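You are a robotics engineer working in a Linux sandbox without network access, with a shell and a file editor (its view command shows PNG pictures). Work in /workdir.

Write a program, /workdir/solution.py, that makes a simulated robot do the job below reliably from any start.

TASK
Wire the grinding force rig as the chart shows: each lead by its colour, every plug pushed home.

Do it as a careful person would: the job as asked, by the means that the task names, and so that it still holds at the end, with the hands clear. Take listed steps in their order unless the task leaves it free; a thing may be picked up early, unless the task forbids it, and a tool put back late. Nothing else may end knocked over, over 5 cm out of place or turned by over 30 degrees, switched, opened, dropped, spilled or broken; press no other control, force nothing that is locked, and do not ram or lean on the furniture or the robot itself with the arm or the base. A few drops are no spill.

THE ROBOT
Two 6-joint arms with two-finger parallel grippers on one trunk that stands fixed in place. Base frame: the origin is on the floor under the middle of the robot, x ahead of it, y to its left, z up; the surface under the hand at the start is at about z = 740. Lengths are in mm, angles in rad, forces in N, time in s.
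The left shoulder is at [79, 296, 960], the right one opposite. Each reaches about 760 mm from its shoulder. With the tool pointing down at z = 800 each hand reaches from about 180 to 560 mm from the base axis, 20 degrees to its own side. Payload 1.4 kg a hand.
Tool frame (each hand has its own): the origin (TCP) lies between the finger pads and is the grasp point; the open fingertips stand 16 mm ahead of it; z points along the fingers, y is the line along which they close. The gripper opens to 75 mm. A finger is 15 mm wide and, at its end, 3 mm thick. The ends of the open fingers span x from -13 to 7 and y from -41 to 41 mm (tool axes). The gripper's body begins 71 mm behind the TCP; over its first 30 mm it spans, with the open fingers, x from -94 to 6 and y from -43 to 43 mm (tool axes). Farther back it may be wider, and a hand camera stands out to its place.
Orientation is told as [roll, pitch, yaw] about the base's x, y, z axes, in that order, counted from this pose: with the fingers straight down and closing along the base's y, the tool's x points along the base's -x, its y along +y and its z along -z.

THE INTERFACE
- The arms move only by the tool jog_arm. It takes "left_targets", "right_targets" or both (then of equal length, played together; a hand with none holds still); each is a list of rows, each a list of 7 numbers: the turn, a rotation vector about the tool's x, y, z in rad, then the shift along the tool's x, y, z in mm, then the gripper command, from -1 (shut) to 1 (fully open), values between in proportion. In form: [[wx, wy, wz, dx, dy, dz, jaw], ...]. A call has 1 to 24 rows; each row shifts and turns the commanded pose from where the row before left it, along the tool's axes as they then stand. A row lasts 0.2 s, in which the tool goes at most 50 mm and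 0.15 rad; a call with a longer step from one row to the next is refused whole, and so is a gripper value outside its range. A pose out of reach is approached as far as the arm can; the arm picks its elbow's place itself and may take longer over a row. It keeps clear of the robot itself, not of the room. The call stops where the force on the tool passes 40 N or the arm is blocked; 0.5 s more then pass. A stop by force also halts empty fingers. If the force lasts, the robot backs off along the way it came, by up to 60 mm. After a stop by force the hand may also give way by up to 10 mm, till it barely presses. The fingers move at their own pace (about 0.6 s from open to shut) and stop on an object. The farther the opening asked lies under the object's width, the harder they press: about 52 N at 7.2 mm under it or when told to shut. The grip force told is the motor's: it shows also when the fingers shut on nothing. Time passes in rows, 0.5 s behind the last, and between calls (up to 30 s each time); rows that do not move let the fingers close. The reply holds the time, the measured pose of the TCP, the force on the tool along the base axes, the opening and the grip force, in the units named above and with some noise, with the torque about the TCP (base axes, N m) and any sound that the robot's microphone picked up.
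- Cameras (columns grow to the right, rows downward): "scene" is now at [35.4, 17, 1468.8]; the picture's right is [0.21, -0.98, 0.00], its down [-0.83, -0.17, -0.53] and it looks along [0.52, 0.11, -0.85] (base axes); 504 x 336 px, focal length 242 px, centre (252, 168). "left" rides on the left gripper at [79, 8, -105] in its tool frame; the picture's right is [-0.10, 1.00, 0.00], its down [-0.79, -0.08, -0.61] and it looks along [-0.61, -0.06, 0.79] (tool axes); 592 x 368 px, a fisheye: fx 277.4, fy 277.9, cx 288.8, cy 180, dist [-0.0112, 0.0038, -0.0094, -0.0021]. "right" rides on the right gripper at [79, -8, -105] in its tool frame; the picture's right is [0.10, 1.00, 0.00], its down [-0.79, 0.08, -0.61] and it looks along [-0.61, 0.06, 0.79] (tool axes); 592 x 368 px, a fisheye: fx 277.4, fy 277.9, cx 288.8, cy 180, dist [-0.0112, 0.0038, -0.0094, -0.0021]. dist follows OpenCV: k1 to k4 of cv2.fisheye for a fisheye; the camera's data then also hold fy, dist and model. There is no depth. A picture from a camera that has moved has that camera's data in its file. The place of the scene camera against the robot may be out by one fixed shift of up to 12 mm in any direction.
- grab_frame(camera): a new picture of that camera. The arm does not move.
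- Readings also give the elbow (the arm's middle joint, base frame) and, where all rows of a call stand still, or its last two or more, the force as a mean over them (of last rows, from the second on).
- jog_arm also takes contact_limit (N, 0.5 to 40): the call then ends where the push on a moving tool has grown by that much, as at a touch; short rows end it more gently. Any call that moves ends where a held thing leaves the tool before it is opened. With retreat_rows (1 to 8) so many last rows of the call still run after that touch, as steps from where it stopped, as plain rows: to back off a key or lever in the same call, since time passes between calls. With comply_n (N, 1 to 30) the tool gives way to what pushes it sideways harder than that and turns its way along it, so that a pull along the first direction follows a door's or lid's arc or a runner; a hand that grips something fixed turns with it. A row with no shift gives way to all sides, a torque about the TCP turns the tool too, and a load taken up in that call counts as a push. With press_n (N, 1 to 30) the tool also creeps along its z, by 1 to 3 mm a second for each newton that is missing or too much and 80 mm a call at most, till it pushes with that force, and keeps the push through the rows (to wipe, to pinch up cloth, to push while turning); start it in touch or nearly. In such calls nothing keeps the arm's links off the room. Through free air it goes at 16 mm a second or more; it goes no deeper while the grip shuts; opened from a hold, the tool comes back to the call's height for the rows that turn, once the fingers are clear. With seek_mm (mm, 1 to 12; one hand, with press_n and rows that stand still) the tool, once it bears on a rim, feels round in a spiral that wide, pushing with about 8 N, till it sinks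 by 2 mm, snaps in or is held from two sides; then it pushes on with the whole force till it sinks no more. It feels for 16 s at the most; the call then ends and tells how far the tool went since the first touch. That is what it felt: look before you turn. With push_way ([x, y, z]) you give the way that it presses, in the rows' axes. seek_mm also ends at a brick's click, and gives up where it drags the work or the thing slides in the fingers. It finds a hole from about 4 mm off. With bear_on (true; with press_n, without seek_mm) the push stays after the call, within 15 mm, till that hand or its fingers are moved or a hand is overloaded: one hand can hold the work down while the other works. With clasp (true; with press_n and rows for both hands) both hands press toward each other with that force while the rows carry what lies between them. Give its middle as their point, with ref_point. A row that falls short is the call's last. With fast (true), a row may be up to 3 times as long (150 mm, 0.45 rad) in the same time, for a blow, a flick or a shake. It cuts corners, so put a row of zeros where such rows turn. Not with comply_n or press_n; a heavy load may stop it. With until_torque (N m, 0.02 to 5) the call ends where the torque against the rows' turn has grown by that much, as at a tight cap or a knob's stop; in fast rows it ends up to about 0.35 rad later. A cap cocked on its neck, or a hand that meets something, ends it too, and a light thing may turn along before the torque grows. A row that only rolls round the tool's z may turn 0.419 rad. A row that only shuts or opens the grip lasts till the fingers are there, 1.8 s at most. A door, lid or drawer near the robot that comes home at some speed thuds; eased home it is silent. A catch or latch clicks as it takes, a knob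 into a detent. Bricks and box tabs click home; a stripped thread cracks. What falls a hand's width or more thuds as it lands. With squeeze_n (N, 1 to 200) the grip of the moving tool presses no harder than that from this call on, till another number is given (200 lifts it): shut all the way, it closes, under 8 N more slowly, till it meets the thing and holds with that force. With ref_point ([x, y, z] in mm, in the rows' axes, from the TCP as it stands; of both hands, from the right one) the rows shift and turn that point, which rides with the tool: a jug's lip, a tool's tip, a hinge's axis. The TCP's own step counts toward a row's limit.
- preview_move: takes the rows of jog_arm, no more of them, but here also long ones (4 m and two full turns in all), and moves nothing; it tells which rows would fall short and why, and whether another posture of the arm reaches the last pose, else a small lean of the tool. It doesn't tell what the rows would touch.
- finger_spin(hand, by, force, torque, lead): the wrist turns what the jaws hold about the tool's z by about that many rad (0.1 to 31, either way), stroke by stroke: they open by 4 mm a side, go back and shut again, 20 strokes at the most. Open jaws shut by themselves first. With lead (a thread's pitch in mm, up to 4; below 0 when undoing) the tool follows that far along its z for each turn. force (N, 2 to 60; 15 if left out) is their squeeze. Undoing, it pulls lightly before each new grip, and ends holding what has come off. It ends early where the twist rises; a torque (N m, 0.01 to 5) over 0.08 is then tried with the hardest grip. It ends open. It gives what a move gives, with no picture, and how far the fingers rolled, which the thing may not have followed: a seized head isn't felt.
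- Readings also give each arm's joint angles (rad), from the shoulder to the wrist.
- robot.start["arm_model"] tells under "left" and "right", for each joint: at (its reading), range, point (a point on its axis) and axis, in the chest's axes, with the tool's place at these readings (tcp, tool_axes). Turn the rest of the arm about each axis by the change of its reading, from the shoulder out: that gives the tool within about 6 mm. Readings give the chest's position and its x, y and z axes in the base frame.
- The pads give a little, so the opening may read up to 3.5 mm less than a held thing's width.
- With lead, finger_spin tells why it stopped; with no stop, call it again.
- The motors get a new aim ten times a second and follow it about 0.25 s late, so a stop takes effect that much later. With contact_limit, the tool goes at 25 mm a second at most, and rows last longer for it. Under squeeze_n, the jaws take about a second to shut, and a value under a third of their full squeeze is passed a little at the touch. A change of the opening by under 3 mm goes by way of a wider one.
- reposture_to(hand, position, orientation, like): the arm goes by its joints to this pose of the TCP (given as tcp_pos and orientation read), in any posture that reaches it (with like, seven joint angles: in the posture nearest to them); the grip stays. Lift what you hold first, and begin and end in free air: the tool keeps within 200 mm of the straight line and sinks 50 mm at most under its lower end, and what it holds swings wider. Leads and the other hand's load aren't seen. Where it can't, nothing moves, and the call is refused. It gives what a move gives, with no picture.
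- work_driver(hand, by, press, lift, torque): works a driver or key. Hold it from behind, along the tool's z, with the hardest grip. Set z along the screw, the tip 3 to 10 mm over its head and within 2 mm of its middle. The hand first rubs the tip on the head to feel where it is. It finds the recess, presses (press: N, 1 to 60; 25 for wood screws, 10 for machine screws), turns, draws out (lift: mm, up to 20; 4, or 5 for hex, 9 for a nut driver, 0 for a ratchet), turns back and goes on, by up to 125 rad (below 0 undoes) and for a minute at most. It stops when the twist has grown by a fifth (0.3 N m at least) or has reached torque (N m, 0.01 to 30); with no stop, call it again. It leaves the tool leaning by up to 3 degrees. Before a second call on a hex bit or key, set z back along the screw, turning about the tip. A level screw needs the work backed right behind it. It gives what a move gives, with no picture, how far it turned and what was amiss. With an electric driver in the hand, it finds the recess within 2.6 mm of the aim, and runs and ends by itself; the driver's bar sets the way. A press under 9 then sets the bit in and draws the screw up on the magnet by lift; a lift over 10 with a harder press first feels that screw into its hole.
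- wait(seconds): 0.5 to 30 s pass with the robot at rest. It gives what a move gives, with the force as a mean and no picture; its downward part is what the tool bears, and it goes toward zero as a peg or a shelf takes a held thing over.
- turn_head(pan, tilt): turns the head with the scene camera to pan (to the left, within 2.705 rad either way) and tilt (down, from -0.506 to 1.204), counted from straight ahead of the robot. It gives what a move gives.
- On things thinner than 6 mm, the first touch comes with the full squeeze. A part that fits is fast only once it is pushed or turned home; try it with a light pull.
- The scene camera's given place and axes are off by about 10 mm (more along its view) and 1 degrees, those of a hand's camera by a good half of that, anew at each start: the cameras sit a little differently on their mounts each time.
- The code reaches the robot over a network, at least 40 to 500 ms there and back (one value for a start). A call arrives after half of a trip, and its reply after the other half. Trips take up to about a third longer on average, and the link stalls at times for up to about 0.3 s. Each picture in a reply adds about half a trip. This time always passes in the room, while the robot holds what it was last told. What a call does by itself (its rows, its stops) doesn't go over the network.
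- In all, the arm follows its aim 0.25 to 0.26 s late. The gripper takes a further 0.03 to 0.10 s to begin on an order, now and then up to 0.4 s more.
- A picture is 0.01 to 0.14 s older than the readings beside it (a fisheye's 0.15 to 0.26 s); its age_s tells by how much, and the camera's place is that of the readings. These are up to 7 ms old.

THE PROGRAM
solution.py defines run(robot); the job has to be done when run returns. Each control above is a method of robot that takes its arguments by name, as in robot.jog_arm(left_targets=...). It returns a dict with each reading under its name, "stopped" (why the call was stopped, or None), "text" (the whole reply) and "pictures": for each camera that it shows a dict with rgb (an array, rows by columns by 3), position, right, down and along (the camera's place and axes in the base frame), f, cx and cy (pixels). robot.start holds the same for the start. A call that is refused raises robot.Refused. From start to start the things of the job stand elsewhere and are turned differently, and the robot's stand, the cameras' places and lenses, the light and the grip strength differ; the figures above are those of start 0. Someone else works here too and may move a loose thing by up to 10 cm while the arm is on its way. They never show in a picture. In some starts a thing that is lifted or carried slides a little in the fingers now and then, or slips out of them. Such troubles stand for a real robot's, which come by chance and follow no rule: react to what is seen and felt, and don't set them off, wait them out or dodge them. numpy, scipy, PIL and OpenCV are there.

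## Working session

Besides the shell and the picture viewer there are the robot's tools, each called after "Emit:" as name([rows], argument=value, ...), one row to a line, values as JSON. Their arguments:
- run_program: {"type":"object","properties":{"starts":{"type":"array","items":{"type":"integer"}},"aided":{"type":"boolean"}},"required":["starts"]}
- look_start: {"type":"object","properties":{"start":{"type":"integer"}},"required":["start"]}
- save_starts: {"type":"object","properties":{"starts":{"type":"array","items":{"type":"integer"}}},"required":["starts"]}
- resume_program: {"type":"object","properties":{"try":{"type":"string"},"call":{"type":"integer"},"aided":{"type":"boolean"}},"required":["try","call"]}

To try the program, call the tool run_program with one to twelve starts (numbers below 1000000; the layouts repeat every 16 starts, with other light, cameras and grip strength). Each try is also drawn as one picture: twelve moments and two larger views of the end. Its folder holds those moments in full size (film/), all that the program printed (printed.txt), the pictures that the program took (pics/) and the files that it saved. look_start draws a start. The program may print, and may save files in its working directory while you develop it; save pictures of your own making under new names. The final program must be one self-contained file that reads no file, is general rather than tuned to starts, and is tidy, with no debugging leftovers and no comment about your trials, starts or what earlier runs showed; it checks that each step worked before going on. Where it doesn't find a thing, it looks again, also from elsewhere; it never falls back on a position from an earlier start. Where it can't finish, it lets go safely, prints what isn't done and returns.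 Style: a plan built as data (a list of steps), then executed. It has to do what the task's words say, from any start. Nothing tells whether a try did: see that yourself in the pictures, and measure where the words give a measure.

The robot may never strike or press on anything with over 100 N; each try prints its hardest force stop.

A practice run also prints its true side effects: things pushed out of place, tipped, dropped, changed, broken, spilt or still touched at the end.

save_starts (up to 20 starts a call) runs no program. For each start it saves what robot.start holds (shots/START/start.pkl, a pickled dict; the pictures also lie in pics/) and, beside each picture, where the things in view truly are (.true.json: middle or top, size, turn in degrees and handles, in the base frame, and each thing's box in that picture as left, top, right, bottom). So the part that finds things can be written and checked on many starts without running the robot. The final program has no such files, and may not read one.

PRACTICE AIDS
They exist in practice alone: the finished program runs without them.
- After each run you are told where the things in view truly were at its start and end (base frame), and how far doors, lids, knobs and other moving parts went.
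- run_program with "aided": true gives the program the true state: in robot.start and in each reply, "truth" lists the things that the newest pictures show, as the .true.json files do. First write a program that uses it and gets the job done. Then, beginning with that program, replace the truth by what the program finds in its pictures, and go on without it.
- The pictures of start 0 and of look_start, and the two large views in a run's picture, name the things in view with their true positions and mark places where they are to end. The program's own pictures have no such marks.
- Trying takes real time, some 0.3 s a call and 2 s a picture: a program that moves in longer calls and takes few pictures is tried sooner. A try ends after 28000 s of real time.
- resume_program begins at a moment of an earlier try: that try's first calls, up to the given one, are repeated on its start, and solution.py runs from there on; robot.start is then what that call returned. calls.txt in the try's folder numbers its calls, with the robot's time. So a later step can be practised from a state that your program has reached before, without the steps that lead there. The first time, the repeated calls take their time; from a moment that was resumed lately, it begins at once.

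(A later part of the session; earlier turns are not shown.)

```bash
cd /workdir && cat src/p6_job.py
```

```text
# ---------------------------------------------------------------- the job

FINGERTIP = np.array([5.5, 0.0, 16.0])  # the fingers' rear corner, which is lowest when they are swung forward
PITCH = 0.65                            # swung this far, the fingers bring a plug home without meeting the panel
PLUG_WIDTH = 11.8                       # the opening read with a barrel in the fingers
EMPTY_WIDTH = 0.7                       # and the most that is read with nothing in them
DEPTH_HOME = 10.0
ROCKING = ((0, 0), (1, 0), (0, 1), (-1, 0), (0, -1), (1, 0), (0, 0), (0, 0))

Grasp = namedtuple("Grasp", "yaw pitch roll opening")
Pinch = namedtuple("Pinch", "cost spot yaw reach grasp")
Step = namedtuple("Step", "action arguments tries")


def grasp_pose(spot, grasp, height=0.0):
    """The hand's pose with its fingertips this far over the bench, on either side of a spot."""
    rot = attitude(grasp.yaw, grasp.pitch, grasp.roll)
    upward = attitude(grasp.yaw, 0, grasp.roll) @ -UP
    lowest = TABLE + height + (grasp.opening / 2 + 2) * abs(np.sin(grasp.roll))
    corner = spot - 6.5 * heading(grasp.yaw) + upward * (lowest - spot[2]) / upward[2]
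    return corner - rot @ FINGERTIP, rot


def side_for(sockets):
    return next(side for side, devices in DEVICES_OF.items() if all(device in devices for device, _ in sockets))


class Job:
    """The steps of the plan, and what they know of the bench."""

    def __init__(self, robot):
        self.robot = robot
        self.arms = {side: Arm(robot, side) for side in DEVICES_OF}
        self.rig = Rig()
        self.loose = {colour: [] for colour in CHART}
        self.lengths = dict.fromkeys(CHART, 280.0)
        self.misses = dict.fromkeys(CHART, 0)
        self.gripped = []
        self.parked, self.surveyed, self.doubtful = set(), set(), set()

    def free_sockets(self, colour):
        return [socket for socket in CHART[colour] if socket not in self.rig.plugged]

    # ------------------------------------------------------------ getting about

    def clearance(self, poses, opening, hold=None):
        points = hand_points(opening)
        if hold:
            points = np.vstack([points, hold.tip, cylinder(hold.centre, hold.axis, BARREL_RADIUS, -15, 15)[::5]])
        return self.rig.distance(np.array([p + points @ rot.T for p, rot in poses])).min()

    def travel(self, arm, goal, hold=None, rest=1, low=False):
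        """Go to a pose by the lowest way that keeps clear of the rig; over the cables, unless told to stay low."""
        start, laden = arm.pose, arm.opening == 0
        opening = max(arm.opening, arm.width)
        needed = min(15.0, self.clearance([start, goal], opening, hold) - 3)
        ways = [(0, 815), (40, 815), (0, 850), (40, 850)] + [(80, 830), (0, 930), (80, 930)] * (not laden)
        if low or apart(start[0], goal[0]) < 60 or min(start[0][2], goal[0][2]) > 815:
            ways.insert(0, (0, 0))
        best = None
        for back, height in ways:
            way = [(np.array([p[0] - back, p[1], max(p[2], height)]), rot) for p, rot in (start, goal)] + [goal]
            between = [(p0 + (p1 - p0) * k, turn(turn_between(rot0, rot1) * k) @ rot0)
                       for (p0, rot0), (p1, rot1) in zip([start] + way, way) for k in np.linspace(0.1, 1, 10)]
            room = self.clearance(between, opening, hold)
            better = best is None or room > best[0]
            if better and all(arm.solve(*pose, exact=False) is not None for pose in between[9::5]):
                best = room, way
                if room >= needed:
                    break
        if best is None or best[0] < min(needed, 3):
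            raise Trouble(f"no clear way for the {arm.side} arm")
        way = [pose for pose, last in zip(best[1], [start] + best[1])
               if pose is goal or np.linalg.norm(pose[0] - last[0]) + 99 * np.linalg.norm(pose[1] - last[1]) > 4]
        arm.go(*way, rest=rest, step=15 if low else 25 if laden else 40)

    def park(self, side):
        arm = self.arms[side]
        if side not in self.parked:
            self.travel(arm, (np.array([200.0, arm.sign * 560, 1000]), attitude(arm.sign * 0.9, 0.3)), rest=0)
            self.parked.add(side)

    def use(self, side):
        """An arm to work with, the other being out of its way."""
        self.park("left" if side == "right" else "right")
        self.parked.discard(side)
        return self.arms[side]

    def put_down(self, arm, spot, grasp, height=45, low=False):
        self.travel(arm, grasp_pose(spot, grasp, height), rest=0, low=low)
        arm.go(grasp_pose(spot, grasp, 3), step=12)
        arm.set_opening(grasp.opening + 4)
        arm.go(grasp_pose(spot, grasp, 50), rest=0, step=15)

    def let_go(self, arm):
        """If the hand is shut, put what it holds back where it lay, and open it."""
        try:
            if arm.opening == 0 and arm.width > EMPTY_WIDTH:
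                self.put_down(arm, *self.gripped[-1])
        finally:
            if arm.opening == 0:
                arm.set_opening(26.0)

    # ------------------------------------------------------------ looking at the rig

    def look_at(self, arm, device, swing, rise, pitch, roll=0.0):
        """A picture of a device's front, from swing to its left and from rise above; None if out of reach."""
        middle, yaw = on_front(self.rig.poses[device], 0.0), self.rig.poses[device][2] / 2
        rot = attitude(yaw + 1.25 * swing, pitch, roll)
        arm.opening = 75.0
        for distance in (250, 290, 340):
            camera = middle + distance * (np.sin(rise) * UP - np.cos(rise) * heading(yaw + swing))
            pose = camera - rot @ arm.mount[0], rot
            if arm.solve(*pose) is not None and self.clearance([pose], 75) > 30:
                self.travel(arm, pose)
                return arm.look()
        return None

    def scan(self, arm):
        """Pictures of the row of devices from well above, one after the other."""
        arm.opening = 75.0
        for x, y, z in (360, 350, 930), (360, 100, 930), (400, 230, 910), (400, 0, 920), (400, 450, 910), (300, 230, 940):
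            self.travel(arm, (np.array([x, arm.sign * y, z], float), attitude(0, 0.6)))
            yield arm.look()

    def survey(self, side):
        """Find this arm's devices and calibrate the arm on their sockets."""
        arm, rig, devices, views = self.use(side), self.rig, DEVICES_OF[side], []

        def calibrate():
            sightings = [seen for view in views for seen in rig.sightings(view) if seen.device in rig.poses]
            if not sightings:
                raise Trouble("no socket is to be seen")
            others = {device: pose for device, pose in rig.poses.items() if device not in devices and self.surveyed}
            misfit = rig.calibrate(arm, sightings, find_fingertips(views), sorted({seen.device for seen in sightings}))
            rig.poses.update(others)
            return sightings, misfit

        for view in self.scan(arm):
            views.append(view)
            for seen in rig.sightings(view):
                if seen.device not in rig.poses:
                    rig.place_roughly(seen)
            if len(views) > 1 and set(devices) <= set(rig.poses):
                break
        else:
            raise Trouble("not found: " + ", ".join(sorted(set(devices) - set(rig.poses))))
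        for device in devices:
            calibrate()
            for angles in ((0.65, 0.55, 0.45, -0.25), (0, 0.36, 0.75, 0), (-0.65, 0.5, 0.6, 0.25))[::-arm.sign]:
                views += filter(None, [self.look_at(arm, device, *angles)])
        sightings, misfit = calibrate()
        print(side, len(views), len(sightings), np.round(np.sort(misfit)[[len(misfit)//2,-3,-2,-1]], 2), rig.poses) #D
        self.robot.extra.append((side, arm.errors.copy(), {k: v.copy() for k, v in rig.poses.items()})) #D
        if np.median(misfit) > 1.0:
            raise Trouble(f"the {side} arm's pictures do not agree")
        if "heat probe" in devices:
            rig.face_probe([seen.view for seen in sightings if seen.device == "heat probe"])
        self.doubtful |= {seen.device for seen, off in zip(sightings, misfit) if off > 5 and seen.device in devices}
        self.surveyed.add(side)

    def relocate(self, arm, device):
        """Find a device again that may have been moved."""
        rig, before = self.rig, self.rig.poses[device]
        free = sum((device, label) not in rig.plugged for label in RIG[device].sockets)
        print('   relocate', device) #D

        def whole(view):
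            return [seen for seen in rig.sightings(view) if seen.device == device and len(seen.offsets) == free]

        first = next((seen for view in self.scan(arm) for seen in whole(view)), None) if free else None
        if first:
            rig.place_roughly(first)
            views = [self.look_at(arm, device, *angles) for angles in ((0.35, 0.6, 0.5), (-0.35, 0.6, 0.5))]
            again = [seen for view in views if view for seen in whole(view) if rig.misplaced(seen) < 12]
            if not again:
                rig.poses[device] = before
                raise Trouble(f"the {device} is not found again")
            rig.follow([first] + again, (30.0, 30.0, 0.2))
            if device == "heat probe":
                rig.face_probe([seen.view for seen in again])
        print('   moved', rig.poses[device] - before) #D
        self.doubtful.discard(device)

    def inspect(self, side):
        """Check that each plug on this arm's side still sits in its socket."""
        arm = self.use(side)
        for device in DEVICES_OF[side]:
            unseen = [socket for socket, colour in self.rig.plugged.items()
                      if socket[0] == device and side_for(CHART[colour]) == side]
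            for angles in ((0, 0.7, 0.2), (0.4, 0.6, 0.35), (-0.4, 0.6, 0.35)):
                view = self.look_at(arm, device, *angles) if unseen else None
                if view:
                    unseen = [socket for socket in unseen
                              if not seated(view, *self.rig.socket(socket), self.rig.plugged[socket])]
            for socket in unseen:
                print('   UNSEATED', socket) #D
                del self.rig.plugged[socket]
                self.doubtful.add(device)

    # ------------------------------------------------------------ looking at the leads

    def look_down(self, arm, spot, height=225):
        """Look at the bench round a spot from above, and note the plugs there."""
        arm.opening = 75.0
        outward = bearing(spot - arm.chain.points[0])
        for nearer, share, higher, pitch in product((0, 50, 100, 170), (0.4, 0.9), (0, 40, 80), (0.1, 0.3, 0.5)):
            rot = attitude(share * outward, pitch)
            camera = spot - nearer * heading(outward)
            camera += (height + higher) * (UP - heading(share * outward) / np.tan(1.28 - pitch))
            pose = camera - rot @ arm.mount[0], rot
            if self.clearance([pose], 75) > 20 and arm.solve(*pose) is not None:
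                self.travel(arm, pose)
                break
        else:
            raise Trouble(f"the {arm.side} arm cannot look at {np.round(spot)}")
        view = arm.look()
        self.doubtful |= {seen.device for seen in self.rig.sightings(view)
                          if seen.device in DEVICES_OF[arm.side] and self.rig.misplaced(seen) > 10}
        bench = Bench(view, self.rig, spot, 260.0, 1.2)
        for colour, known in self.loose.items():
            found = bench.plugs(colour) if self.free_sockets(colour) else []
            plugs = sorted(found + [plug for plug in known if not bench.shows(plug.centre)], key=lambda plug: -plug.score)
            self.loose[colour] = [plug for k, plug in enumerate(plugs)
                                  if all(apart(plug.centre, other.centre) > 30 for other in plugs[:k])]
        return bench

    def search(self, side):
        """Look over this arm's side of the bench for the leads."""
        arm = self.use(side)
        for y in (20, 250, 470):
            self.look_down(arm, np.array([340.0, arm.sign * y, LYING_Z]), 250)
        for colour, plugs in self.loose.items():
            if len(plugs) > 1:
                self.lengths[colour] = np.clip(apart(plugs[0].centre, plugs[1].centre), 280, 410)
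        print({c: [(p.centre[:2].round().tolist(), round(np.degrees(p.yaw)), round(float(p.score), 2)) for p in l] for c, l in self.loose.items()}) #D

    def anchor(self, colour):
        """Where a lead's cable leaves its plugged end, if it has one."""
        for socket in CHART[colour]:
            if socket in self.rig.plugged:
                point, yaw = self.rig.socket(socket)
                return point - 40 * heading(yaw)
        return None

    def find(self, arm, colour):
        """Look from place to place for a loose end of a lead; a hidden plug is guessed from its cable."""
        middle, courses = np.mean([self.rig.socket(socket)[0] for socket in CHART[colour]], 0), []
        for x, aside in ((380, 0), (380, -200), (380, 200), (470, -120), (470, 120), (280, 0), (380, -400), (380, 400)):
            bench = self.look_down(arm, np.array([x, np.clip(middle[1] + aside, -560, 560), LYING_Z]), 250)
            if self.loose[colour]:
                return
            courses += bench.courses(colour)
        if not courses:
            raise Trouble(f"the {colour} lead is not found")
        course, anchor = max(courses, key=len), self.anchor(colour)
        course = max((course, course[::-1]), key=lambda way: apart(way[-1], middle if anchor is None else anchor))
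        yaw = bearing(course[-1] - course[-4])
        self.loose[colour] = [Plug(course[-1] + BOOT_END * heading(yaw), yaw, 0.0)]

    def examine(self, arm, colour, guess):
        """A close look at a plug: the bench round it, and the plug as it lies now.

        That is None if it is gone, and has a score of 0 if the cable ends there but no plug shows.
        """
        for _ in range(3):
            bench = self.look_down(arm, guess.centre)
            near = [plug for plug in bench.plugs(colour) if apart(plug.centre, guess.centre) < 160]
            if not near:
                break
            plug = min(near, key=lambda plug: apart(plug.centre, guess.centre) - 150 * min(plug.score, 0.7))
            if apart(plug.centre, guess.centre) < 70 and bench.shows(plug.centre) or apart(plug.centre, guess.centre) < 15:
                return bench, plug
            guess = plug
        self.loose[colour] = [plug for plug in self.loose[colour] if apart(plug.centre, guess.centre) > 30]
        onward = bench.cable(colour, guess.centre - BOOT_END * heading(guess.yaw), guess.yaw)
        return bench, guess._replace(score=0.0) if len(bench.tail(colour, guess)) > 8 > len(onward) - 2 else None

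    # ------------------------------------------------------------ taking and shifting

    def fits(self, arm, spot, grasp, room=4.0):
        poses = [grasp_pose(spot, grasp, height) for height in (0, 38)]
< truncated lines 285-361 >
...s)
            cost += reach / 4 + 60 * crossed[k:].any() + 30 * sum(apart(spot, old) < 15 for old, _ in self.gripped[-4:])
            for about in (0, np.pi):
                for room, roll, pitch in product((10, 5), (0, 0.15, -0.15, 0.3, -0.3, 0.45, -0.45), (0.0, 0.35, 0.65)):
                    grasp = Grasp(wrap(yaw + about), pitch, roll, opening)
                    if abs(grasp.yaw) < 2.9 and self.fits(arm, spot, grasp, room):
                        yield Pinch(cost + 70 * abs(roll) + 6 * (10 - room) + 20 * pitch, spot, yaw, reach, grasp)
                        break

    def places(self, bench, colour, plug, pinch):
        """Where the plug might be laid free, with the pinch's new spot and its turn; the best first."""
        anchor, steps = self.anchor(colour), np.arange(-210, 211, 15.0)
        targets = plane_grid(plug.centre, heading(0), rightward(0), steps, steps)
        room = bench.room(bench.others(colour) | ~bench.seen)
        own_room = bench.room(bench.beyond(colour, plug.centre, pinch.reach + 60))
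        options = []
        for spin in np.linspace(-2.0, 2.0, 11):
            yaw = pinch.yaw + spin
            spots = targets - pinch.reach * heading(yaw)
            free, own = (np.min([bench.at(image, targets + along * heading(yaw)) for along in lengths], 0)
                         for image, lengths in ((room, np.linspace(-max(pinch.reach, 45), 20, 8)), (own_room, (-15, 20))))
            distance = self.rig.distance(targets)
            cost = (apart(spots, pinch.spot) + 45 * abs(spin) + 3 * np.maximum(25 - own, 0)
                    + 5 * np.maximum(35 - free, 0) + 20 * np.maximum(17 - free, 0) + 1.5 * np.maximum(100 - distance, 0))
            allowed = ((np.minimum(targets[..., 0] - 25, spots[..., 0]) > BENCH_EDGE + 25)
                       & (distance > 55) & (apart(targets, plug.centre) + 60 * abs(spin) > 40))
            if pinch.reach:
                # A plug trails behind the pinch, the more so the more cable there is between them.
                askew = abs(wrap(bearing(plug.centre - spots) - yaw))
                cost += 60 * askew
                allowed &= (askew < 40 / pinch.reach) & (apart(spots, plug.centre) > 1.25 * pinch.reach)
            if anchor is not None:
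                allowed &= apart(spots, anchor) < max(self.lengths[colour] - pinch.reach - 70, apart(pinch.spot, anchor))
                cost += 40 * np.maximum(abs(wrap(bearing(spots - anchor) - yaw)) - 0.8, 0) * (pinch.reach == 0)
            options += [(c, target, new, spin) for c, target, new in zip(cost[allowed], targets[allowed], spots[allowed])]
        return sorted(options, key=lambda option: option[0])

    def plan_shift(self, arm, bench, wide, colour, plug):
        """The cheapest pinch and place after which the plug can be taken."""
        bench = max((bench, wide), key=lambda view: min(len(view.tail(colour, plug)), 24))
        ways = []
        for pinch in sorted(self.pinches(arm, bench, colour, plug), key=lambda pinch: pinch.cost)[:10]:
            for cost, target, new, spin in self.places(wide, colour, plug, pinch)[:400]:
                yaw, laid = wrap(pinch.yaw + spin), pinch.grasp._replace(yaw=pinch.grasp.yaw + spin)
                if ways and pinch.cost + cost / 4 > ways[-1][0]:
                    break
                if (abs(yaw) < 2.1 and self.fits(arm, new, laid, 10)
                        and self.fits(arm, target, Grasp(yaw, PITCH, 0, 26), 20)
                        and self.fits(arm, target, Grasp(yaw + 0.3 * np.sign(yaw), PITCH, 0, 26))):
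                    ways.append((pinch.cost + cost / 4, pinch, new, laid, Plug(target, yaw, 0.5)))
                    break
        if not ways:
            raise Trouble(f"there is no way to lay the {colour} plug free")
        print('   SHIFT', colour, ways[-1], 'call', self.robot.n) #D
        return ways[-1][1:]

    def shift(self, arm, bench, colour, plug):
        """Draw a lead's end out to where its plug can be taken."""
        wide = self.look_down(arm, np.array([min(plug.centre[0], 370.0), plug.centre[1], LYING_Z]), 300)
        pinch, new, laid, expected = self.plan_shift(arm, bench, wide, colour, plug)
        arm.opening = pinch.grasp.opening
        self.travel(arm, grasp_pose(pinch.spot, pinch.grasp, 45), rest=0)
        self.close_on(arm, pinch.spot, pinch.grasp, 5 if pinch.reach else PLUG_WIDTH)
        print('   width', arm.width) #D
        if arm.width < EMPTY_WIDTH:
            raise Trouble(f"the fingers missed the {colour} lead")
        height = 18 if wide.headroom(colour, np.linspace(pinch.spot, new, 30)).min() > 20 else 55
        arm.go(grasp_pose(pinch.spot, pinch.grasp, height), rest=0, step=12)
        arm.look() #D
        self.loose[colour] = [expected] + [other for other in self.loose[colour] if apart(other.centre, plug.centre) > 30]
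        self.put_down(arm, new, laid, height, low=True)

    # ------------------------------------------------------------ plugging in

    def sight_socket(self, arm, hold, socket, roll, gap):
        """Hold the plug this far before its socket and look between the fingers; return the ring's place and the hold."""
        device, label = socket
        camera = arm.camera_mount(arm.errors)[0]
        for aside in (0, 4, -4):
            point, yaw = self.rig.socket(socket)
            ring = hold.tip + gap * hold.axis
            aside += camera[1] * (1 - np.linalg.norm(ring - camera) / np.linalg.norm(hold.centre - camera))
            goal = point - aside * attitude(yaw, hold.pitch, roll)[:, 1] - 4 * UP
            self.travel(arm, hold.pose(goal - (gap + 6) * heading(yaw), yaw, roll), hold, rest=0)
            arm.creep(hold.tip, goal, heading(yaw), (gap + 3, gap))
            self.check_grip(arm, self.colour_of(socket))
            view = arm.look()
            self.robot.extra.append(('aim', len(self.robot.log) - 1, socket, gap, point, yaw)) #D
            hold = hold.as_seen(view)
            pixel = ring_near(view, point, yaw, 7)
            print('   ring score', round(view.ring_score, 2)) #D
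            sightings = [seen for seen in self.rig.sightings(view) if seen.device == device and self.rig.misplaced(seen) < 8]
            if pixel is not None:
                sightings.append(Sighting(view, device, np.array([RIG[device].sockets[label]], float), pixel[None]))
            if sightings:
                self.rig.follow(sightings)
            if pixel is not None:
                point, yaw = self.rig.socket(socket)
                print('   ring', view.on_plane(pixel, point, heading(yaw)) - point, point - self.robot.extra[-1][4]) #D
                return view.on_plane(pixel, point, heading(yaw)), hold
        self.doubtful.add(device)
        raise Trouble(f"socket {label} of the {device} is not where it was")

    @staticmethod
    def colour_of(socket):
        return next(colour for colour, sockets in CHART.items() if socket in sockets)

    def push_home(self, arm, hold, point, yaw, roll):
        """Feed the pin in and rock the plug under a growing push; True once it is fast, else it is drawn out again."""
        inward = heading(yaw)

        def depth():
            return (arm.where(hold.tip) - point) @ inward

        def pushing(depth, force, swing=0.0, nod=0.0):
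            q = arm.aim(*hold.pose(point + depth * inward, yaw + 0.07 * swing, roll, 0.06 * nod), arm.slack)
            return q + arm.lead_for(q, force * inward, hold.tip)

        def state(): #D
            d = arm.where(hold.tip) - point #D
            return np.array([d @ inward, d @ rightward(yaw), d[2]]), arm.width #D
        short, aside = arm.creep(hold.tip, point, inward, (26, 17, 11, 7.5, 4.5))
        print('   before', *state()) #D
        if short > 5 or aside > 4:
            raise Trouble("something holds the plug back")
        arm.snapped = False
        arm.creep(hold.tip, point, inward, (2, -0.5, -3))
        print('   in', *state()) #D
        for force in (6, 8.5, 10.5, 12):
            if arm.snapped or depth() > DEPTH_HOME + 8 or arm.width < PLUG_WIDTH - 1.5 or force > 9 and depth() < 3:
                break
            reached = min(depth() + 1, DEPTH_HOME)
            arm.trace([pushing(reached, force, *rock) for rock in ROCKING])
            print('   push', force, *state()) #D
        reached = depth() - 2
        arm.trace([pushing(reached, force) for force in (5, 2, 0, 0)])
        print('   rest', *state()) #D
        if arm.snapped:
            return True
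        arm.look() #D
        arm.trace([pushing(reached - 2 * k, -1, *rock) for k, rock in enumerate(ROCKING)])
        print('   out', *state()) #D
        if depth() > DEPTH_HOME - 3:
            arm.trace([pushing(depth(), 0)] * 2)
            return True
        return False

    def plug_in(self, arm, hold, colour, socket):
        """Put the held plug into its socket, let go and see that it stays."""
        point, yaw = self.rig.socket(socket)
        roll = max((0, 0.15, -0.15, 0.3, -0.3), key=lambda roll: min(8, self.clearance(
            [hold.pose(point + depth * heading(yaw), yaw, roll) for depth in (-60, -25, 10)], 24)) - abs(roll))
        hold = self.sight_socket(arm, hold, socket, roll, 80)[1]
        for aside, above in ((0, 0), (0, 0), (0, 1.8), (0, -1.8), (1.8, 0), (-1.8, 0)):
            point, hold = self.sight_socket(arm, hold, socket, roll, 42)
            yaw = self.rig.socket(socket)[1]
            if abs(hold.pitch - PITCH - 0.04) > 0.15:
                raise Trouble(f"the {colour} plug has turned in the fingers")
            if self.push_home(arm, hold, point + aside * rightward(yaw) + above * UP, yaw, roll):
                break
        else:
            raise Trouble(f"the {colour} plug does not go in")
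        arm.set_opening(24.0)
        p, rot = arm.pose
        arm.go((p + 25 * UP - 4 * heading(yaw), rot), (p + 55 * UP - 25 * heading(yaw), rot), step=15)
        self.robot.extra.append(('home', len(self.robot.log), socket, colour, point, yaw)) #D
        if not seated(arm.look(), point, yaw, colour):
            raise Trouble(f"the {colour} plug did not stay in")
        self.rig.plugged[socket] = colour

    def pairings(self, colour):
        """Each loose end with its socket; first the one whose move disturbs the other end least."""
        sockets = self.free_sockets(colour)
        plugs = sorted(self.loose[colour][:len(sockets)], key=lambda plug: -plug.centre[1])
        if len(plugs) == 1:
            return [(plugs[0], sockets[0 if np.sin(plugs[0].yaw) > 0 else -1])]

        def disturbance(end):
            point, yaw = self.rig.socket(sockets[end])
            span = apart(point - 120 * heading(yaw), plugs[1 - end].centre)
            return max(span - 0.9 * self.lengths[colour], 0.7 * (0.5 * self.lengths[colour] - span))

        return [(plugs[end], sockets[end]) for end in sorted(range(len(plugs)), key=disturbance)]

    def connect(self, colour):
        """Plug in one more end of a lead, shifting it first if it cannot be taken as it lies."""
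        if not self.free_sockets(colour):
            return
        arm, shifts = self.use(side_for(CHART[colour])), 0
        for _ in range(6):
            for device in self.doubtful & set(DEVICES_OF[arm.side]):
                self.relocate(arm, device)
            if not self.loose[colour]:
                self.find(arm, colour)
            blocked = []
            for guess, socket in self.pairings(colour):
                bench, plug = self.examine(arm, colour, guess)
                if plug is None or self.doubtful & set(DEVICES_OF[arm.side]):
                    continue
                print(colour, socket, plug.centre, round(np.degrees(plug.yaw)), plug.score, 'call', self.robot.n, 'pic', len(self.robot.log) - 1) #D
                grasp = self.choose_grasp(arm, bench, colour, plug, patient=shifts < 3)
                if grasp and (shifts or self.misses[colour] % 3 < 2):
                    self.misses[colour] += 1
                    hold = self.take(arm, colour, plug, grasp)
                    self.plug_in(arm, hold, colour, socket)
                    self.drag(colour, plug, socket)
                    self.misses[colour] = 0
                    return
                blocked.append((bench, plug))
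            if blocked:
                bench, plug = blocked[(shifts + self.misses[colour]) % len(blocked)]
                shifts += 1
                self.shift(arm, bench, colour, plug)
        raise Trouble(f"no end of the {colour} lead can be taken")

    def drag(self, colour, taken, socket):
        """Forget a plug that has been taken, and guess where it will drag the lead's other end."""
        point, yaw = self.rig.socket(socket)
        held = (point - 110 * heading(yaw)) * [1, 1, 0] + LYING_Z * UP
        others = [plug for plug in self.loose[colour] if apart(plug.centre, taken.centre) > 30]
        self.loose[colour] = [
            plug._replace(centre=held + unit(plug.centre - held) * min(apart(plug.centre, held), 0.9 * self.lengths[colour]))
            for plug in others[:len(self.free_sockets(colour))]]

    # ------------------------------------------------------------ the plan

    def wiring_plan(self):
        """A step for each plug still loose.

        Leads near the devices go first, before other cables hang over them; those with a covered plug go last.
        """
        def rank(colour):
            plugs = self.loose[colour][:2]
            return any(plug.covered for plug in plugs), -np.mean([plug.centre[0] for plug in plugs] or [0])

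        colours = sorted((colour for colour in CHART if side_for(CHART[colour]) in self.surveyed), key=rank)
        return [Step(self.connect, (colour,), 4) for colour in colours for _ in self.free_sockets(colour)]

    def execute(self, plan):
        for action, arguments, tries in plan:
            for _ in range(tries):
                try:
                    action(*arguments)
                    break
                except (Trouble, self.robot.Refused) as trouble:
                    print(f"{action.__name__} {' '.join(arguments)}: {trouble}")
                    print('TROUBLE', action.__name__, arguments, trouble, file=self.robot.out) #D
                    for arm in self.arms.values():
                        with suppress(Trouble, self.robot.Refused):
                            self.let_go(arm)


def run(robot):
    job = Job(robot)
    job.execute([Step(action, (side,), 3) for side in DEVICES_OF for action in (job.survey, job.search)])
    for _ in range(3):
        plan = job.wiring_plan()
        if plan:
            job.execute(plan + [Step(job.inspect, (side,), 2) for side in sorted(job.surveyed)])
    job.execute([Step(job.park, (side,), 3) for side in DEVICES_OF])
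    for colour in CHART:
        for device, label in job.free_sockets(colour):
            print(f"Not done: the {colour} lead is not in socket {label} of the {device}.")
            print('NOT DONE', colour, device, label, file=robot.out) #D
```

```bash
cd /workdir && sed -n 278,368p src/p6_job.py; cat t_face.py; cat src/e_log.py src/e_try.py; cat mk.sh ed.py t_n.py t_o.py
```

```text
        onward = bench.cable(colour, guess.centre - BOOT_END * heading(guess.yaw), guess.yaw)
        return bench, guess._replace(score=0.0) if len(bench.tail(colour, guess)) > 8 > len(onward) - 2 else None

    # ------------------------------------------------------------ taking and shifting

    def fits(self, arm, spot, grasp, room=4.0):
        poses = [grasp_pose(spot, grasp, height) for height in (0, 38)]
        return self.clearance(poses, grasp.opening) > room and all(arm.solve(*pose) is not None for pose in poses)

    def choose_grasp(self, arm, bench, colour, plug, patient):
        """A grasp from which the plug can go straight into its socket, or None."""
        print('   clutter', [bench.clutter(colour, plug.centre, plug.yaw, o, 7, 24) for o in (26, 23, 20)], bench.headroom(colour, bench.tail(colour, plug)[:7]).min(), plug.covered) #D
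        if plug.score == 0 or patient and bench.headroom(colour, bench.tail(colour, plug)[:7]).min() < 3:
            return None
        for opening in (26, 23, 20):
            if bench.clutter(colour, plug.centre, plug.yaw, opening, 7, 24) <= (8 if patient else 60):
                for room, roll in product((9, 5), (0, 0.12, -0.12, 0.22, -0.22)):
                    if self.fits(arm, plug.centre, Grasp(plug.yaw, PITCH, roll, opening), room):
                        return Grasp(plug.yaw, PITCH, roll, opening)
        return None

    def close_on(self, arm, spot, grasp, width):
        """Set the fingertips down on the bench on either side of a spot and shut them on a thing this wide.

        A rolled hand stands on one finger, so it is set down again when they are nearly shut.
        """
        down = attitude(grasp.yaw, 0, grasp.roll) @ UP
        self.gripped.append((spot, grasp))
        arm.go(grasp_pose(spot, grasp, 27), rest=0)
        for opening, gaps in [(grasp.opening, (20, 15, 9, 4, 0))] + [(width + 5, (0,))] * (grasp.roll != 0):
            if opening != arm.opening:
                arm.set_opening(opening)
            p, rot = grasp_pose(spot, grasp._replace(opening=opening))
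            goal = p + rot @ FINGERTIP
            if arm.creep(FINGERTIP, goal, down, gaps)[0] > 9:
                arm.go(grasp_pose(spot, grasp, 38), rest=0)
                raise Trouble("the fingers do not get down to the bench")
            for gap in (-2.5, -5, -7):
                if arm.creep(FINGERTIP, goal, down, (gap,))[0] > 1.2:
                    break
            print('   down', arm.where(FINGERTIP) - goal, gap, arm.reply[arm.side + '_force'], arm.command[0] - arm.reading[0]) #D
        arm.set_opening(0.0)

    def take(self, arm, colour, plug, grasp):
        """Pick a plug up by its barrel and return how it sits in the fingers."""
        arm.opening = grasp.opening
        self.travel(arm, grasp_pose(plug.centre, grasp, 38))
        near = Bench(arm.look(), self.rig, plug.centre, 90.0, 0.7).fit_plug(colour, plug.centre, plug.yaw)
        shift, turned = near.centre - plug.centre, wrap(near.yaw - plug.yaw)
        along, aside = shift @ heading(plug.yaw), shift @ rightward(plug.yaw)
        print('   near', round(along, 1), round(aside, 1), round(np.degrees(turned), 1), near.score) #D
        if near.score < 0.35 or abs(along) > 16 or abs(aside) > 8 or abs(turned) > 0.2:
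            # The hand's own shadow can hide a plug, so a second look from above is believed.
            if self.misses[colour] == 1:
                raise Trouble(f"the {colour} plug is not seen where it was")
            along = aside = turned = 0.0
        spot = plug.centre + 0.15 * along * heading(plug.yaw) + aside * rightward(plug.yaw)
        grasp = grasp._replace(yaw=plug.yaw + turned / 2)
        self.close_on(arm, spot, grasp, PLUG_WIDTH)
        p, rot = arm.pose
        level = unit(rot.T @ heading(grasp.yaw) * [1, 0, 1])
        centre = spot + ((p + rot @ FINGERTIP)[2] + 0.5 - TABLE) * UP * (grasp.roll == 0)
        hold = Hold(rot.T @ (centre - p) * [1, 0, 1], np.arctan2(level[2], -level[0]))
        self.check_grip(arm, colour)
        arm.go(grasp_pose(spot, grasp, 40), step=10)
        self.check_grip(arm, colour)
        self.robot.extra.append(('hold', len(self.robot.log), colour, tuple(hold), arm.width)) #D
        return hold.as_seen(arm.look())

    def check_grip(self, arm, colour):
        if abs(arm.width - PLUG_WIDTH) > 1.5:
            raise Trouble(f"the fingers do not hold the {colour} plug's barrel (opening {arm.width} mm)")

    def pinches(self, arm, bench, colour, plug):
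        """The ways to pinch a lead's end, by its barrel or its cable; best near the plug but past hanging leads."""
        course = bench.tail(colour, plug)[:int(min(self.lengths[colour] - 130, 190) / 6)]
        crossed = bench.headroom(colour, course) < 3
        parts = [(0, plug.centre, plug.yaw, (26, 22), 7, 24)] if plug.score > 0 else []
        parts += [(k, course[k], bearing(course[k - 2] - course[k + 2]), (28, 22, 16), 3, 14)
                  for k in range(4, len(course) - 2, 2)]
        for k, spot, yaw, openings, *size in parts:
            reach = BOOT_END + 6 * k if k else 0.0
            cost, opening = min((3 * bench.clutter(colour, spot, yaw, opening, *size) + 2 * (openings[0] - opening),
                                 opening) for opening in openings)
            cost += reach / 4 + 60 * crossed[k:].any() + 30 * sum(apart(spot, old) < 15 for old, _ in self.gripped[-4:])
            for about in (0, np.pi):
                for room, roll, pitch in product((10, 5), (0, 0.15, -0.15, 0.3, -0.3, 0.45, -0.45), (0.0, 0.35, 0.65)):
                    grasp = Grasp(wrap(yaw + about), pitch, roll, opening)
                    if abs(grasp.yaw) < 2.9 and self.fits(arm, spot, grasp, room):
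                        yield Pinch(cost + 70 * abs(roll) + 6 * (10 - room) + 20 * pitch, spot, yaw, reach, grasp)
                        break
from t_n import *
def fingers(view):
    b=Bench.__new__(Bench); b.view=view; return b.fingers()
def face(rig,device,S,k=0):
    box=RIG[device]; offset=S[0].offsets[k]; ring=on_front(rig.poses[device],offset)
    across=np.arange(4-box.width/2,box.width/2-4)-offset; up=np.arange(-36,box.height-44 if device!='force plate' else 26)
    G=[]
    for s in S:
        g=np.log(s.view.rgb.mean(-1)+15); m=cv2.dilate(fingers(s.view),np.ones((9,9)))
        G.append((g,m))
    yaws=np.linspace(-.9,.9,73); sc=[]
    for yaw in yaws:
        P=[]
        for s,(g,m) in zip(S,G):
            pts=plane_grid(s.view.on_plane(s.pixels[k],ring,heading(yaw)),rightward(yaw),UP,across,up)
            p=s.view.sample(pts,g); p=cv2.GaussianBlur(p,(0,0),1)-cv2.GaussianBlur(p,(0,0),3)
            p=np.clip(p,-.15,.15)*(s.view.shows(pts)&(s.view.sample(pts,m)<.5)); P.append(p/np.linalg.norm(p))
        sc.append(np.mean([(a*b).sum() for i,a in enumerate(P) for b in P[:i]]))
    return yaws[np.argmax(sc)],max(sc)
TR={16:-.28,18:.19,22:.02,23:-.30}
for run in sorted(glob.glob('runs/028_*'))[:12]:
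    arms,V,at=loadrun(run[5:]); rig=at(0); o=[]
    ex=pickle.load(open(run+'/extra.pkl','rb')); aim={e[2][0]:e[5] for e in ex[::-1] if e[0]=='aim'}
    for side in('left','right'):
        vs=[v for v in V if v.cam==side and v.tag=='look_at/survey']
        SS=[s for v in vs for s in rig.sightings(v)]
        for d in DEVICES_OF[side]:
            S=[s for s in SS if s.device==d and len(s.offsets)==len(RIG[d].sockets)]
            if len(S)<2: o.append(d[:4]+' -'); continue
            S=sorted(S,key=lambda s:np.linalg.norm(s.view.place-on_front(rig.poses[d],0.)))[:3]
            y,sc=face(rig,d,S,-1); ref=aim.get(d,np.nan) if d=='heat probe' else rig.poses[d][2]
            o.append(f'{d[:4]} n{len(S)} {y-ref:+.2f} ({sc:.2f})')
    print(run[-7:],' | '.join(o))
import pickle, traceback
np.set_printoptions(precision=2,suppress=True,linewidth=200)
class Logged:
    def __init__(s,robot): s._r=robot; s.log=[]; s.extra=[]; s.n=0
    def __getattr__(s,k): return getattr(s._r,k)
    def grab_frame(s,camera):
        r=s._r.grab_frame(camera=camera); s.n+=1
        import inspect
        s.log.append([camera,r.get('truth'),'/'.join(f.function for f in inspect.stack()[2:4])]); return r
    def jog_arm(s,**k):
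        s.n+=1
        if s.n>850: raise RuntimeError('dev budget')
        return s._r.jog_arm(**k)
    def turn_head(s,**k): s.n+=1; return s._r.turn_head(**k)
    def save(s):
        pickle.dump((s.log,{k:v for k,v in s._r.start.items() if k!='pictures'}),open('log.pkl','wb')); pickle.dump(s.extra,open('extra.pkl','wb'))
_run=run
def run(robot):
    import sys,time
    robot=Logged(robot); robot.out=sys.stdout; sys.stdout=open('trace.txt','w',buffering=1); t=time.time()
    try: _run(robot)
    except Exception: traceback.print_exc()
    sys.stdout.close();sys.stdout=robot.out
    print('real',round(time.time()-t),'cpu',round(time.process_time()),'pics',len(robot.log))
    robot.save()
#!/bin/bash
cd /workdir; cat src/p*.py src/e_log.py src/e_$1.py > solution.py; python3 -m pyflakes solution.py 2>/dev/null | head; python3 -c "import solution"
def sub(f,a,b):
    s=open(f).read(); assert s.count(a)==1,(f,a[:60],s.count(a)); open(f,'w').write(s.replace(a,b))
def between(f,a,b,new):
    s=open(f).read(); i=s.index(a); j=s.index(b,i); open(f,'w').write(s[:i]+new+s[j:])
from dev import *
def loadrun(run):
    arms,V=load(run); ex=pickle.load(open(f'/workdir/runs/{run}/extra.pkl','rb')); rig=Rig()
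    for e in ex:
        if e[0] in arms: arms[e[0]].errors=e[1]; rig.poses=e[2]
    for v in V:
        if v.arm: v.opening=75. if 'look' in v.tag else 26.
        v.update()
    homes=[e for e in ex if e[0]=='home']
    def at(k):
        rig.plugged={e[2]:e[3] for e in homes if e[1]<=k}; return rig
    return arms,V,at
def flat(b): return np.ascontiguousarray((b.rgb*(0.35+0.65*b.seen[...,None])).clip(0,255).astype(np.uint8).transpose(1,0,2)[::-1,::-1])
def flip(m): return np.ascontiguousarray((m*255).clip(0,255).astype(np.uint8).T[::-1,::-1])
def px(b,p):
    c=b.cells(p); n=b.seen.shape[0]; return (int(round(n-1-c[1])),int(round(n-1-c[0])))
if __name__=='__main__':
    arms,V,at=loadrun('027_start0'); ims=[]
    for k,c,col in((124,(457,45),'white'),(125,(457,45),'white'),(133,(417,51),'white'),(134,(417,51),'white'),(47,(420,-221),'yellow'),(39,(438,-207),'yellow')):
        b=Bench(V[k],at(k),np.array([*c,746.]),100,0.7); ims+=[txt(flat(b),k),flip(b.maps[col])]
    sheet(ims,4,sc=1.3)
from t_n import *
COL={'red':(255,0,0),'green':(0,220,0),'blue':(40,120,255),'white':(255,255,255),'yellow':(255,255,0)}
def draw(b,rig,k):
    im=flat(b); ov=im.astype(np.float32)
    for c in CHART:
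        m=flip(b.covers[c].astype(np.float32))>0; ov[m]=0.6*ov[m]+0.4*np.array(COL[c])
    im=ov.astype(np.uint8).copy()
    for c in CHART:
        for p in b.plugs(c):
            cv2.arrowedLine(im,px(b,p.centre),px(b,p.centre+30*heading(p.yaw)),(255,0,255),1,tipLength=.3); txt(im,f'{p.score:.2f}',np.array(px(b,p.centre))+[0,-10],COL[c])
            for s in b.tail(c,p): cv2.circle(im,px(b,s),1,(0,0,0),-1)
    return txt(im,k)
if __name__=='__main__':
    run=sys.argv[1]; arms,V,at=loadrun(run); ims=[]
    for k in map(int,sys.argv[2].split(',')):
        v=V[k]; c=v.on_plane(np.array([289.,90]),LYING_Z*UP,UP); t=time.time()
        b=Bench(v,at(k),c,260,1.2); ims.append(draw(b,at(k),k)[40:400]); 
    print(time.time()-t)
    sheet(ims,4,sc=1.1)
```

```bash
cd /workdir && cat runs/028_start23/trace.txt | cut -c1-220 | head -120; python3 t_o.py 028_start23 25,26,27,28,31,32,35,36
```

```text
left 8 13 [0.17 0.4  0.54 0.65] {'force plate': array([502.19, 252.58,   0.07]), 'amplifier': array([528.37,  23.82,   0.08])}
{'red': [([454.0, 19.0], -90, 0.69), ([467.0, 427.0], 88, 0.65)], 'green': [([418.0, 405.0], 90, 0.74), ([420.0, -7.0], -90, 0.69)], 'blue': [([362.0, -107.0], -93, 0.76), ([382.0, 300.0], 86, 0.72)], 'white': [([429.0, 
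right 11 31 [0.23 1.06 1.95 1.98] {'force plate': array([502.19, 252.58,   0.07]), 'amplifier': array([525.29,  27.59,   0.09]), 'logger': array([ 513.23, -174.74,   -0.  ]), 'heat probe': array([ 514.83, -318.46,   -0. 
{'red': [([452.0, 22.0], -90, 0.71), ([467.0, 427.0], 88, 0.65)], 'green': [([418.0, 405.0], 90, 0.74), ([418.0, -3.0], -90, 0.68)], 'blue': [([382.0, 300.0], 86, 0.72), ([361.0, -97.0], -92, 0.72)], 'white': [([470.0, -
white ('logger', 'FORCE') [ 499.94 -447.48  746.  ] -83 0.80061454 call 54 pic 25
   clutter [np.int64(0), np.int64(0), np.int64(0)] 1200.0 False
   near -0.9 0.7 1.5 0.601238
   down [ 0.63 -0.06 -0.09] -2.5 [-4.4, 1.3, 3.4] [ 2.69 -0.08 -3.53]
   down [ 3.32 -1.49 -0.18] -2.5 [0.0, 0.1, 5.1] [-5.11  2.47 -8.65]
   hold -0.5 -0.25 1.49
   hold 0.25 -0.25 1.57
   ring score 0.58
   ring [ 0.    0.03 -0.1 ] [ 1.1  -0.65  0.  ]
   hold -0.25 -0.25 0.99
   ring score 0.56
   ring [-0.   -0.05 -0.85] [-0.49 -1.83  0.  ]
   before [-3.91  0.17  0.76] 12.3
   in [-1.73  0.02 -3.44] 12.3
   push 6 [4.5  0.58 3.66] 12.3
      ! 87 heard: snap
   push 8.5 [9.98 1.11 3.32] 12.3
   rest [ 6.88 -1.49  1.42] 12.2
   seated white 0.76 -0.37
white ('amplifier', 'OUT') [247.   -90.13 746.  ] -85 0.0 call 107 pic 38
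   clutter [np.int64(0), np.int64(0), np.int64(0)] 1200.0 False
connect white: there is no way to lay the white plug free
white ('amplifier', 'OUT') [246.81 -93.79 746.  ] -86 0.0 call 159 pic 64
   clutter [np.int64(0), np.int64(0), np.int64(0)] 1200.0 False
connect white: there is no way to lay the white plug free
white ('amplifier', 'OUT') [247.24 -87.45 746.  ] -86 0.0 call 199 pic 84
   clutter [np.int64(0), np.int64(0), np.int64(0)] 1200.0 False
connect white: there is no way to lay the white plug free
   relocate logger
   moved [-7.93  1.36  0.22]
   relocate amplifier
   moved [ 0.11 -0.14  0.  ]
white ('amplifier', 'OUT') [247.   -88.27 746.  ] -85 0.0 call 269 pic 119
   clutter [np.int64(0), np.int64(0), np.int64(0)] 1200.0 False
connect white: there is no way to lay the white plug free
red ('force plate', 'X') [467.1  427.81 746.  ] 90 0.7526308 call 274 pic 121
   clutter [np.int64(0), np.int64(0), np.int64(0)] 1200.0 False
   near 2.2 -0.6 -2.1 0.8115784
   down [-1.48  0.    1.  ] -2.5 [-5.0, -2.1, 6.0] [ 5.08  1.25 -7.74]
   down [-1.37  0.54  0.48] -2.5 [-4.7, -2.0, 7.3] [  7.13   1.28 -10.87]
   hold 1.75 2.75 2.87
   hold -0.25 0.25 2.86
   ring score 0.53
   ring [-0.    0.02 -0.12] [-0.8  -1.06  0.  ]
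   hold 0.0 0.0 3.04
   ring score 0.48
   ring [-0.    0.06  0.1 ] [-0.37  1.82  0.  ]
   before [-4.76 -0.92 -0.03] 11.7
   in [-0.16 -0.42 -0.14] 11.7
   push 6 [ 2.96 -0.78  1.87] 11.7
   push 8.5 [ 5.33 -0.96  2.33] 11.7
      ! 308 heard: snap
   push 10.5 [ 8.98 -0.94  2.85] 11.7
   rest [ 6.99 -0.7   1.12] 11.7
   seated red 0.82 -0.34
red ('amplifier', 'B') [459.98 -21.39 746.  ] -67 0.7990863 call 314 pic 127
   clutter [np.int64(0), np.int64(0), np.int64(0)] 14.468251 False
   near 0.7 -0.9 0.5 0.8344487
   down [-0.92  0.19  1.47] -2.5 [-3.4, 2.2, 4.6] [ -1.19   1.21 -13.56]
   hold -0.75 0.25 3.48
   hold -0.25 0.0 3.37
   ring score 0.45
   ring [ 0.01 -0.14  0.55] [ 2.63 -0.48  0.  ]
   hold 0.0 0.0 3.05
   ring score 0.53
   ring [ 0.01 -0.07 -0.71] [2.28 0.34 0.  ]
   before [-4.36  0.21  0.5 ] 11.8
   in [2.64 0.16 0.51] 11.8
   push 6 [ 8.71 -1.15  1.83] 11.8
      ! 344 heard: snap
   push 8.5 [14.16 -1.85  2.18] 11.8
   rest [11.89  0.8   1.01] 11.8
   seated red 0.71 -0.49
yellow ('heat probe', 'OUT') [ 443.88 -385.82  746.  ] -85 0.7599602 call 351 pic 133
   clutter [np.int64(0), np.int64(0), np.int64(0)] 153.69293 False
   near 2.9 0.2 -0.2 0.8064309
   down [ 3.8  -0.22  1.33] -2.5 [1.3, 1.1, 5.0] [-2.65 -0.15 -7.94]
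   hold 0.0 1.0 2.81
   hold 0.0 -0.25 1.98
   ring score 0.36
   ring [ 0.    0.   -0.98] [-0.49  0.25  0.  ]
   hold 0.75 0.0 1.19
   ring score 0.45
   ring [-0.02 -0.07 -2.  ] [-2.29 -2.89  0.  ]
   before [-4.38 -0.31 -0.1 ] 11.7
   in [ 0.65  0.03 -0.31] 11.7
   push 6 [ 6.65 -0.38  4.96] 11.7
      ! 381 heard: snap
   push 8.5 [11.86 -0.07  4.39] 11.7
   rest [ 9.53 -0.82  2.83] 11.7
   seated yellow 1.0 -0.13
yellow ('logger', 'HEAT') [420.25 -97.72 746.  ] 94 0.69735914 call 387 pic 139
   clutter [np.int64(281), np.int64(261), np.int64(236)] 2.669873 True
   SHIFT yellow (np.float64(74.09722870021992), Pinch(cost=np.float64(33.25), spot=array([ 408.18, -226.93,  746.  ]), yaw=np.float64(1.2109277203954156), reach=133.0, grasp=Grasp(yaw=np.float64(1.210927720395416), pitch
   down [-1.28 -0.37  1.29] -2.5 [-1.7, -0.9, 5.2] [  0.95  -0.86 -10.34]
   width 2.0
yellow ('logger', 'HEAT') [ 340.09 -147.93  746.  ] 102 0.7465188 call 408 pic 143
   clutter [np.int64(0), np.int64(0), np.int64(0)] 42.03411 False
   near 10.2 -0.5 -0.4 0.73348093
   down [-1.22  0.37  3.52] -2.5 [-2.7, -4.1, 11.8] [  1.1   -1.25 -15.01]
   hold -0.5 0.5 2.84
   hold 0.25 0.25 2.39
   ring score 0.55
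   ring [-0.    0.02 -0.4 ] [-0.42  0.62  0.  ]
   hold 0.0 -0.75 1.67
   ring score 0.59
   ring [-0.01  0.03 -0.97] [-0.65 -0.33  0.  ]
   before [-4.19  1.29 -0.37] 11.8
   in [2.06 0.59 1.25] 11.8
   push 6 [5.41 1.34 2.91] 11.8
   push 8.5 [7.68 1.87 3.23] 11.8
   push 10.5 [8.95 1.53 3.63] 11.8
   push 12 [10.34  1.96  3.86] 11.8
   rest [7.06 1.06 1.03] 11.8
   out [5.5  0.82 2.8 ] 11.8
   hold 0.0 0.0 1.73
0.29527831077575684
```

View /workdir/v/a.png

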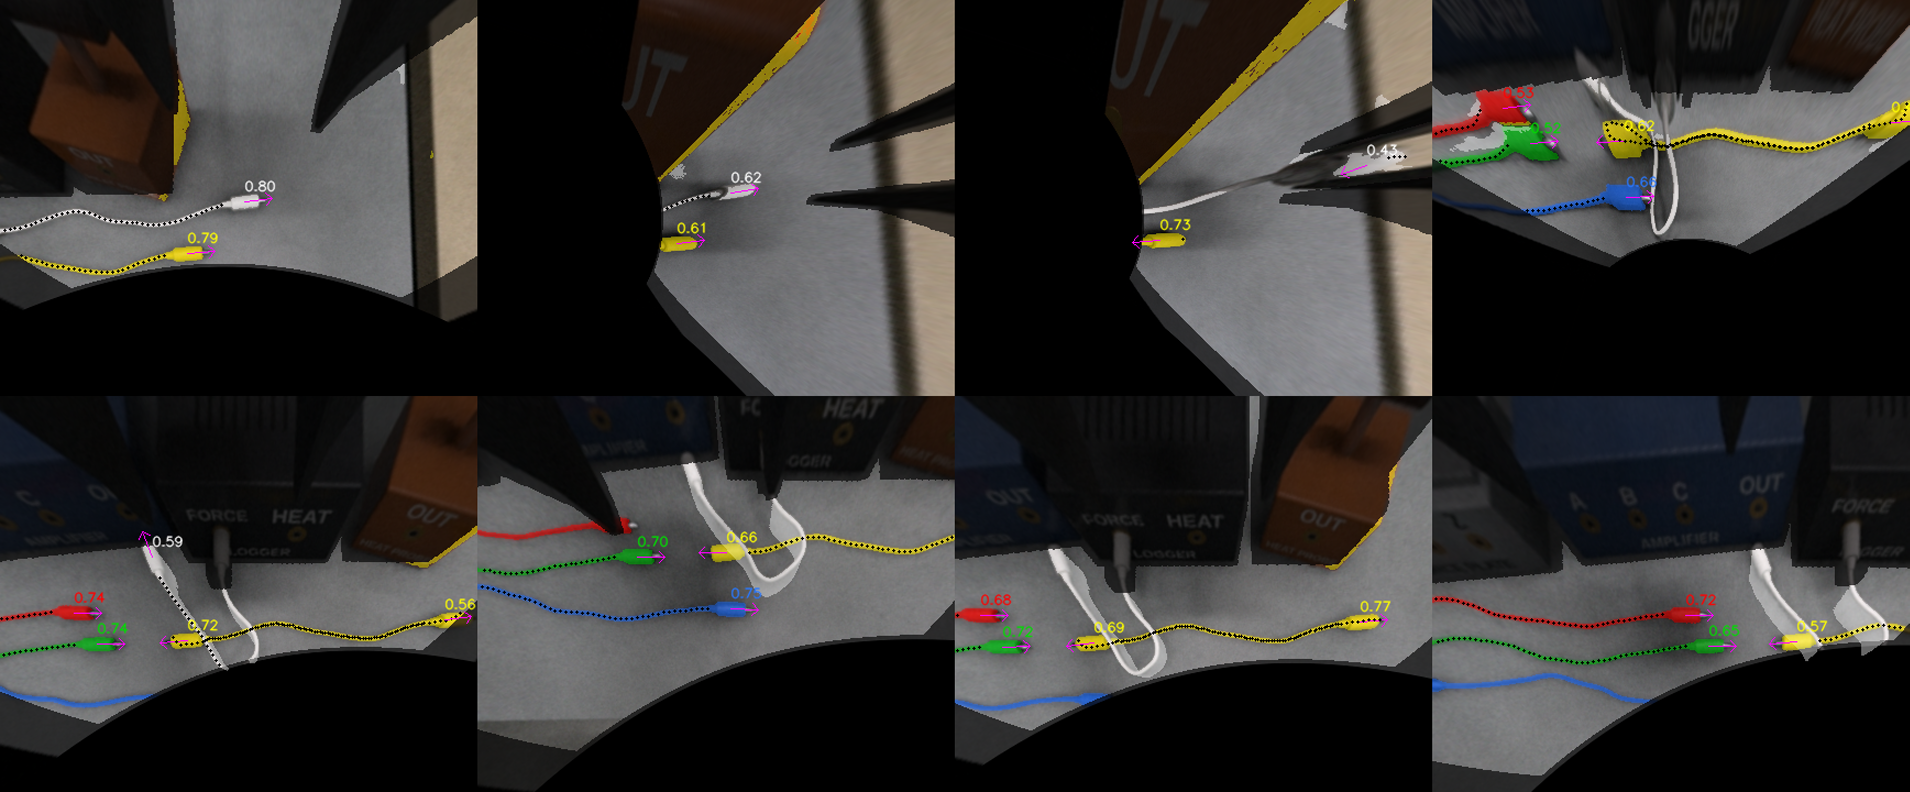

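```bash
cd /workdir && python3 t_o.py 028_start23 32,33,34,35,36,37,38,39
```

```text
0.36090612411499023
```

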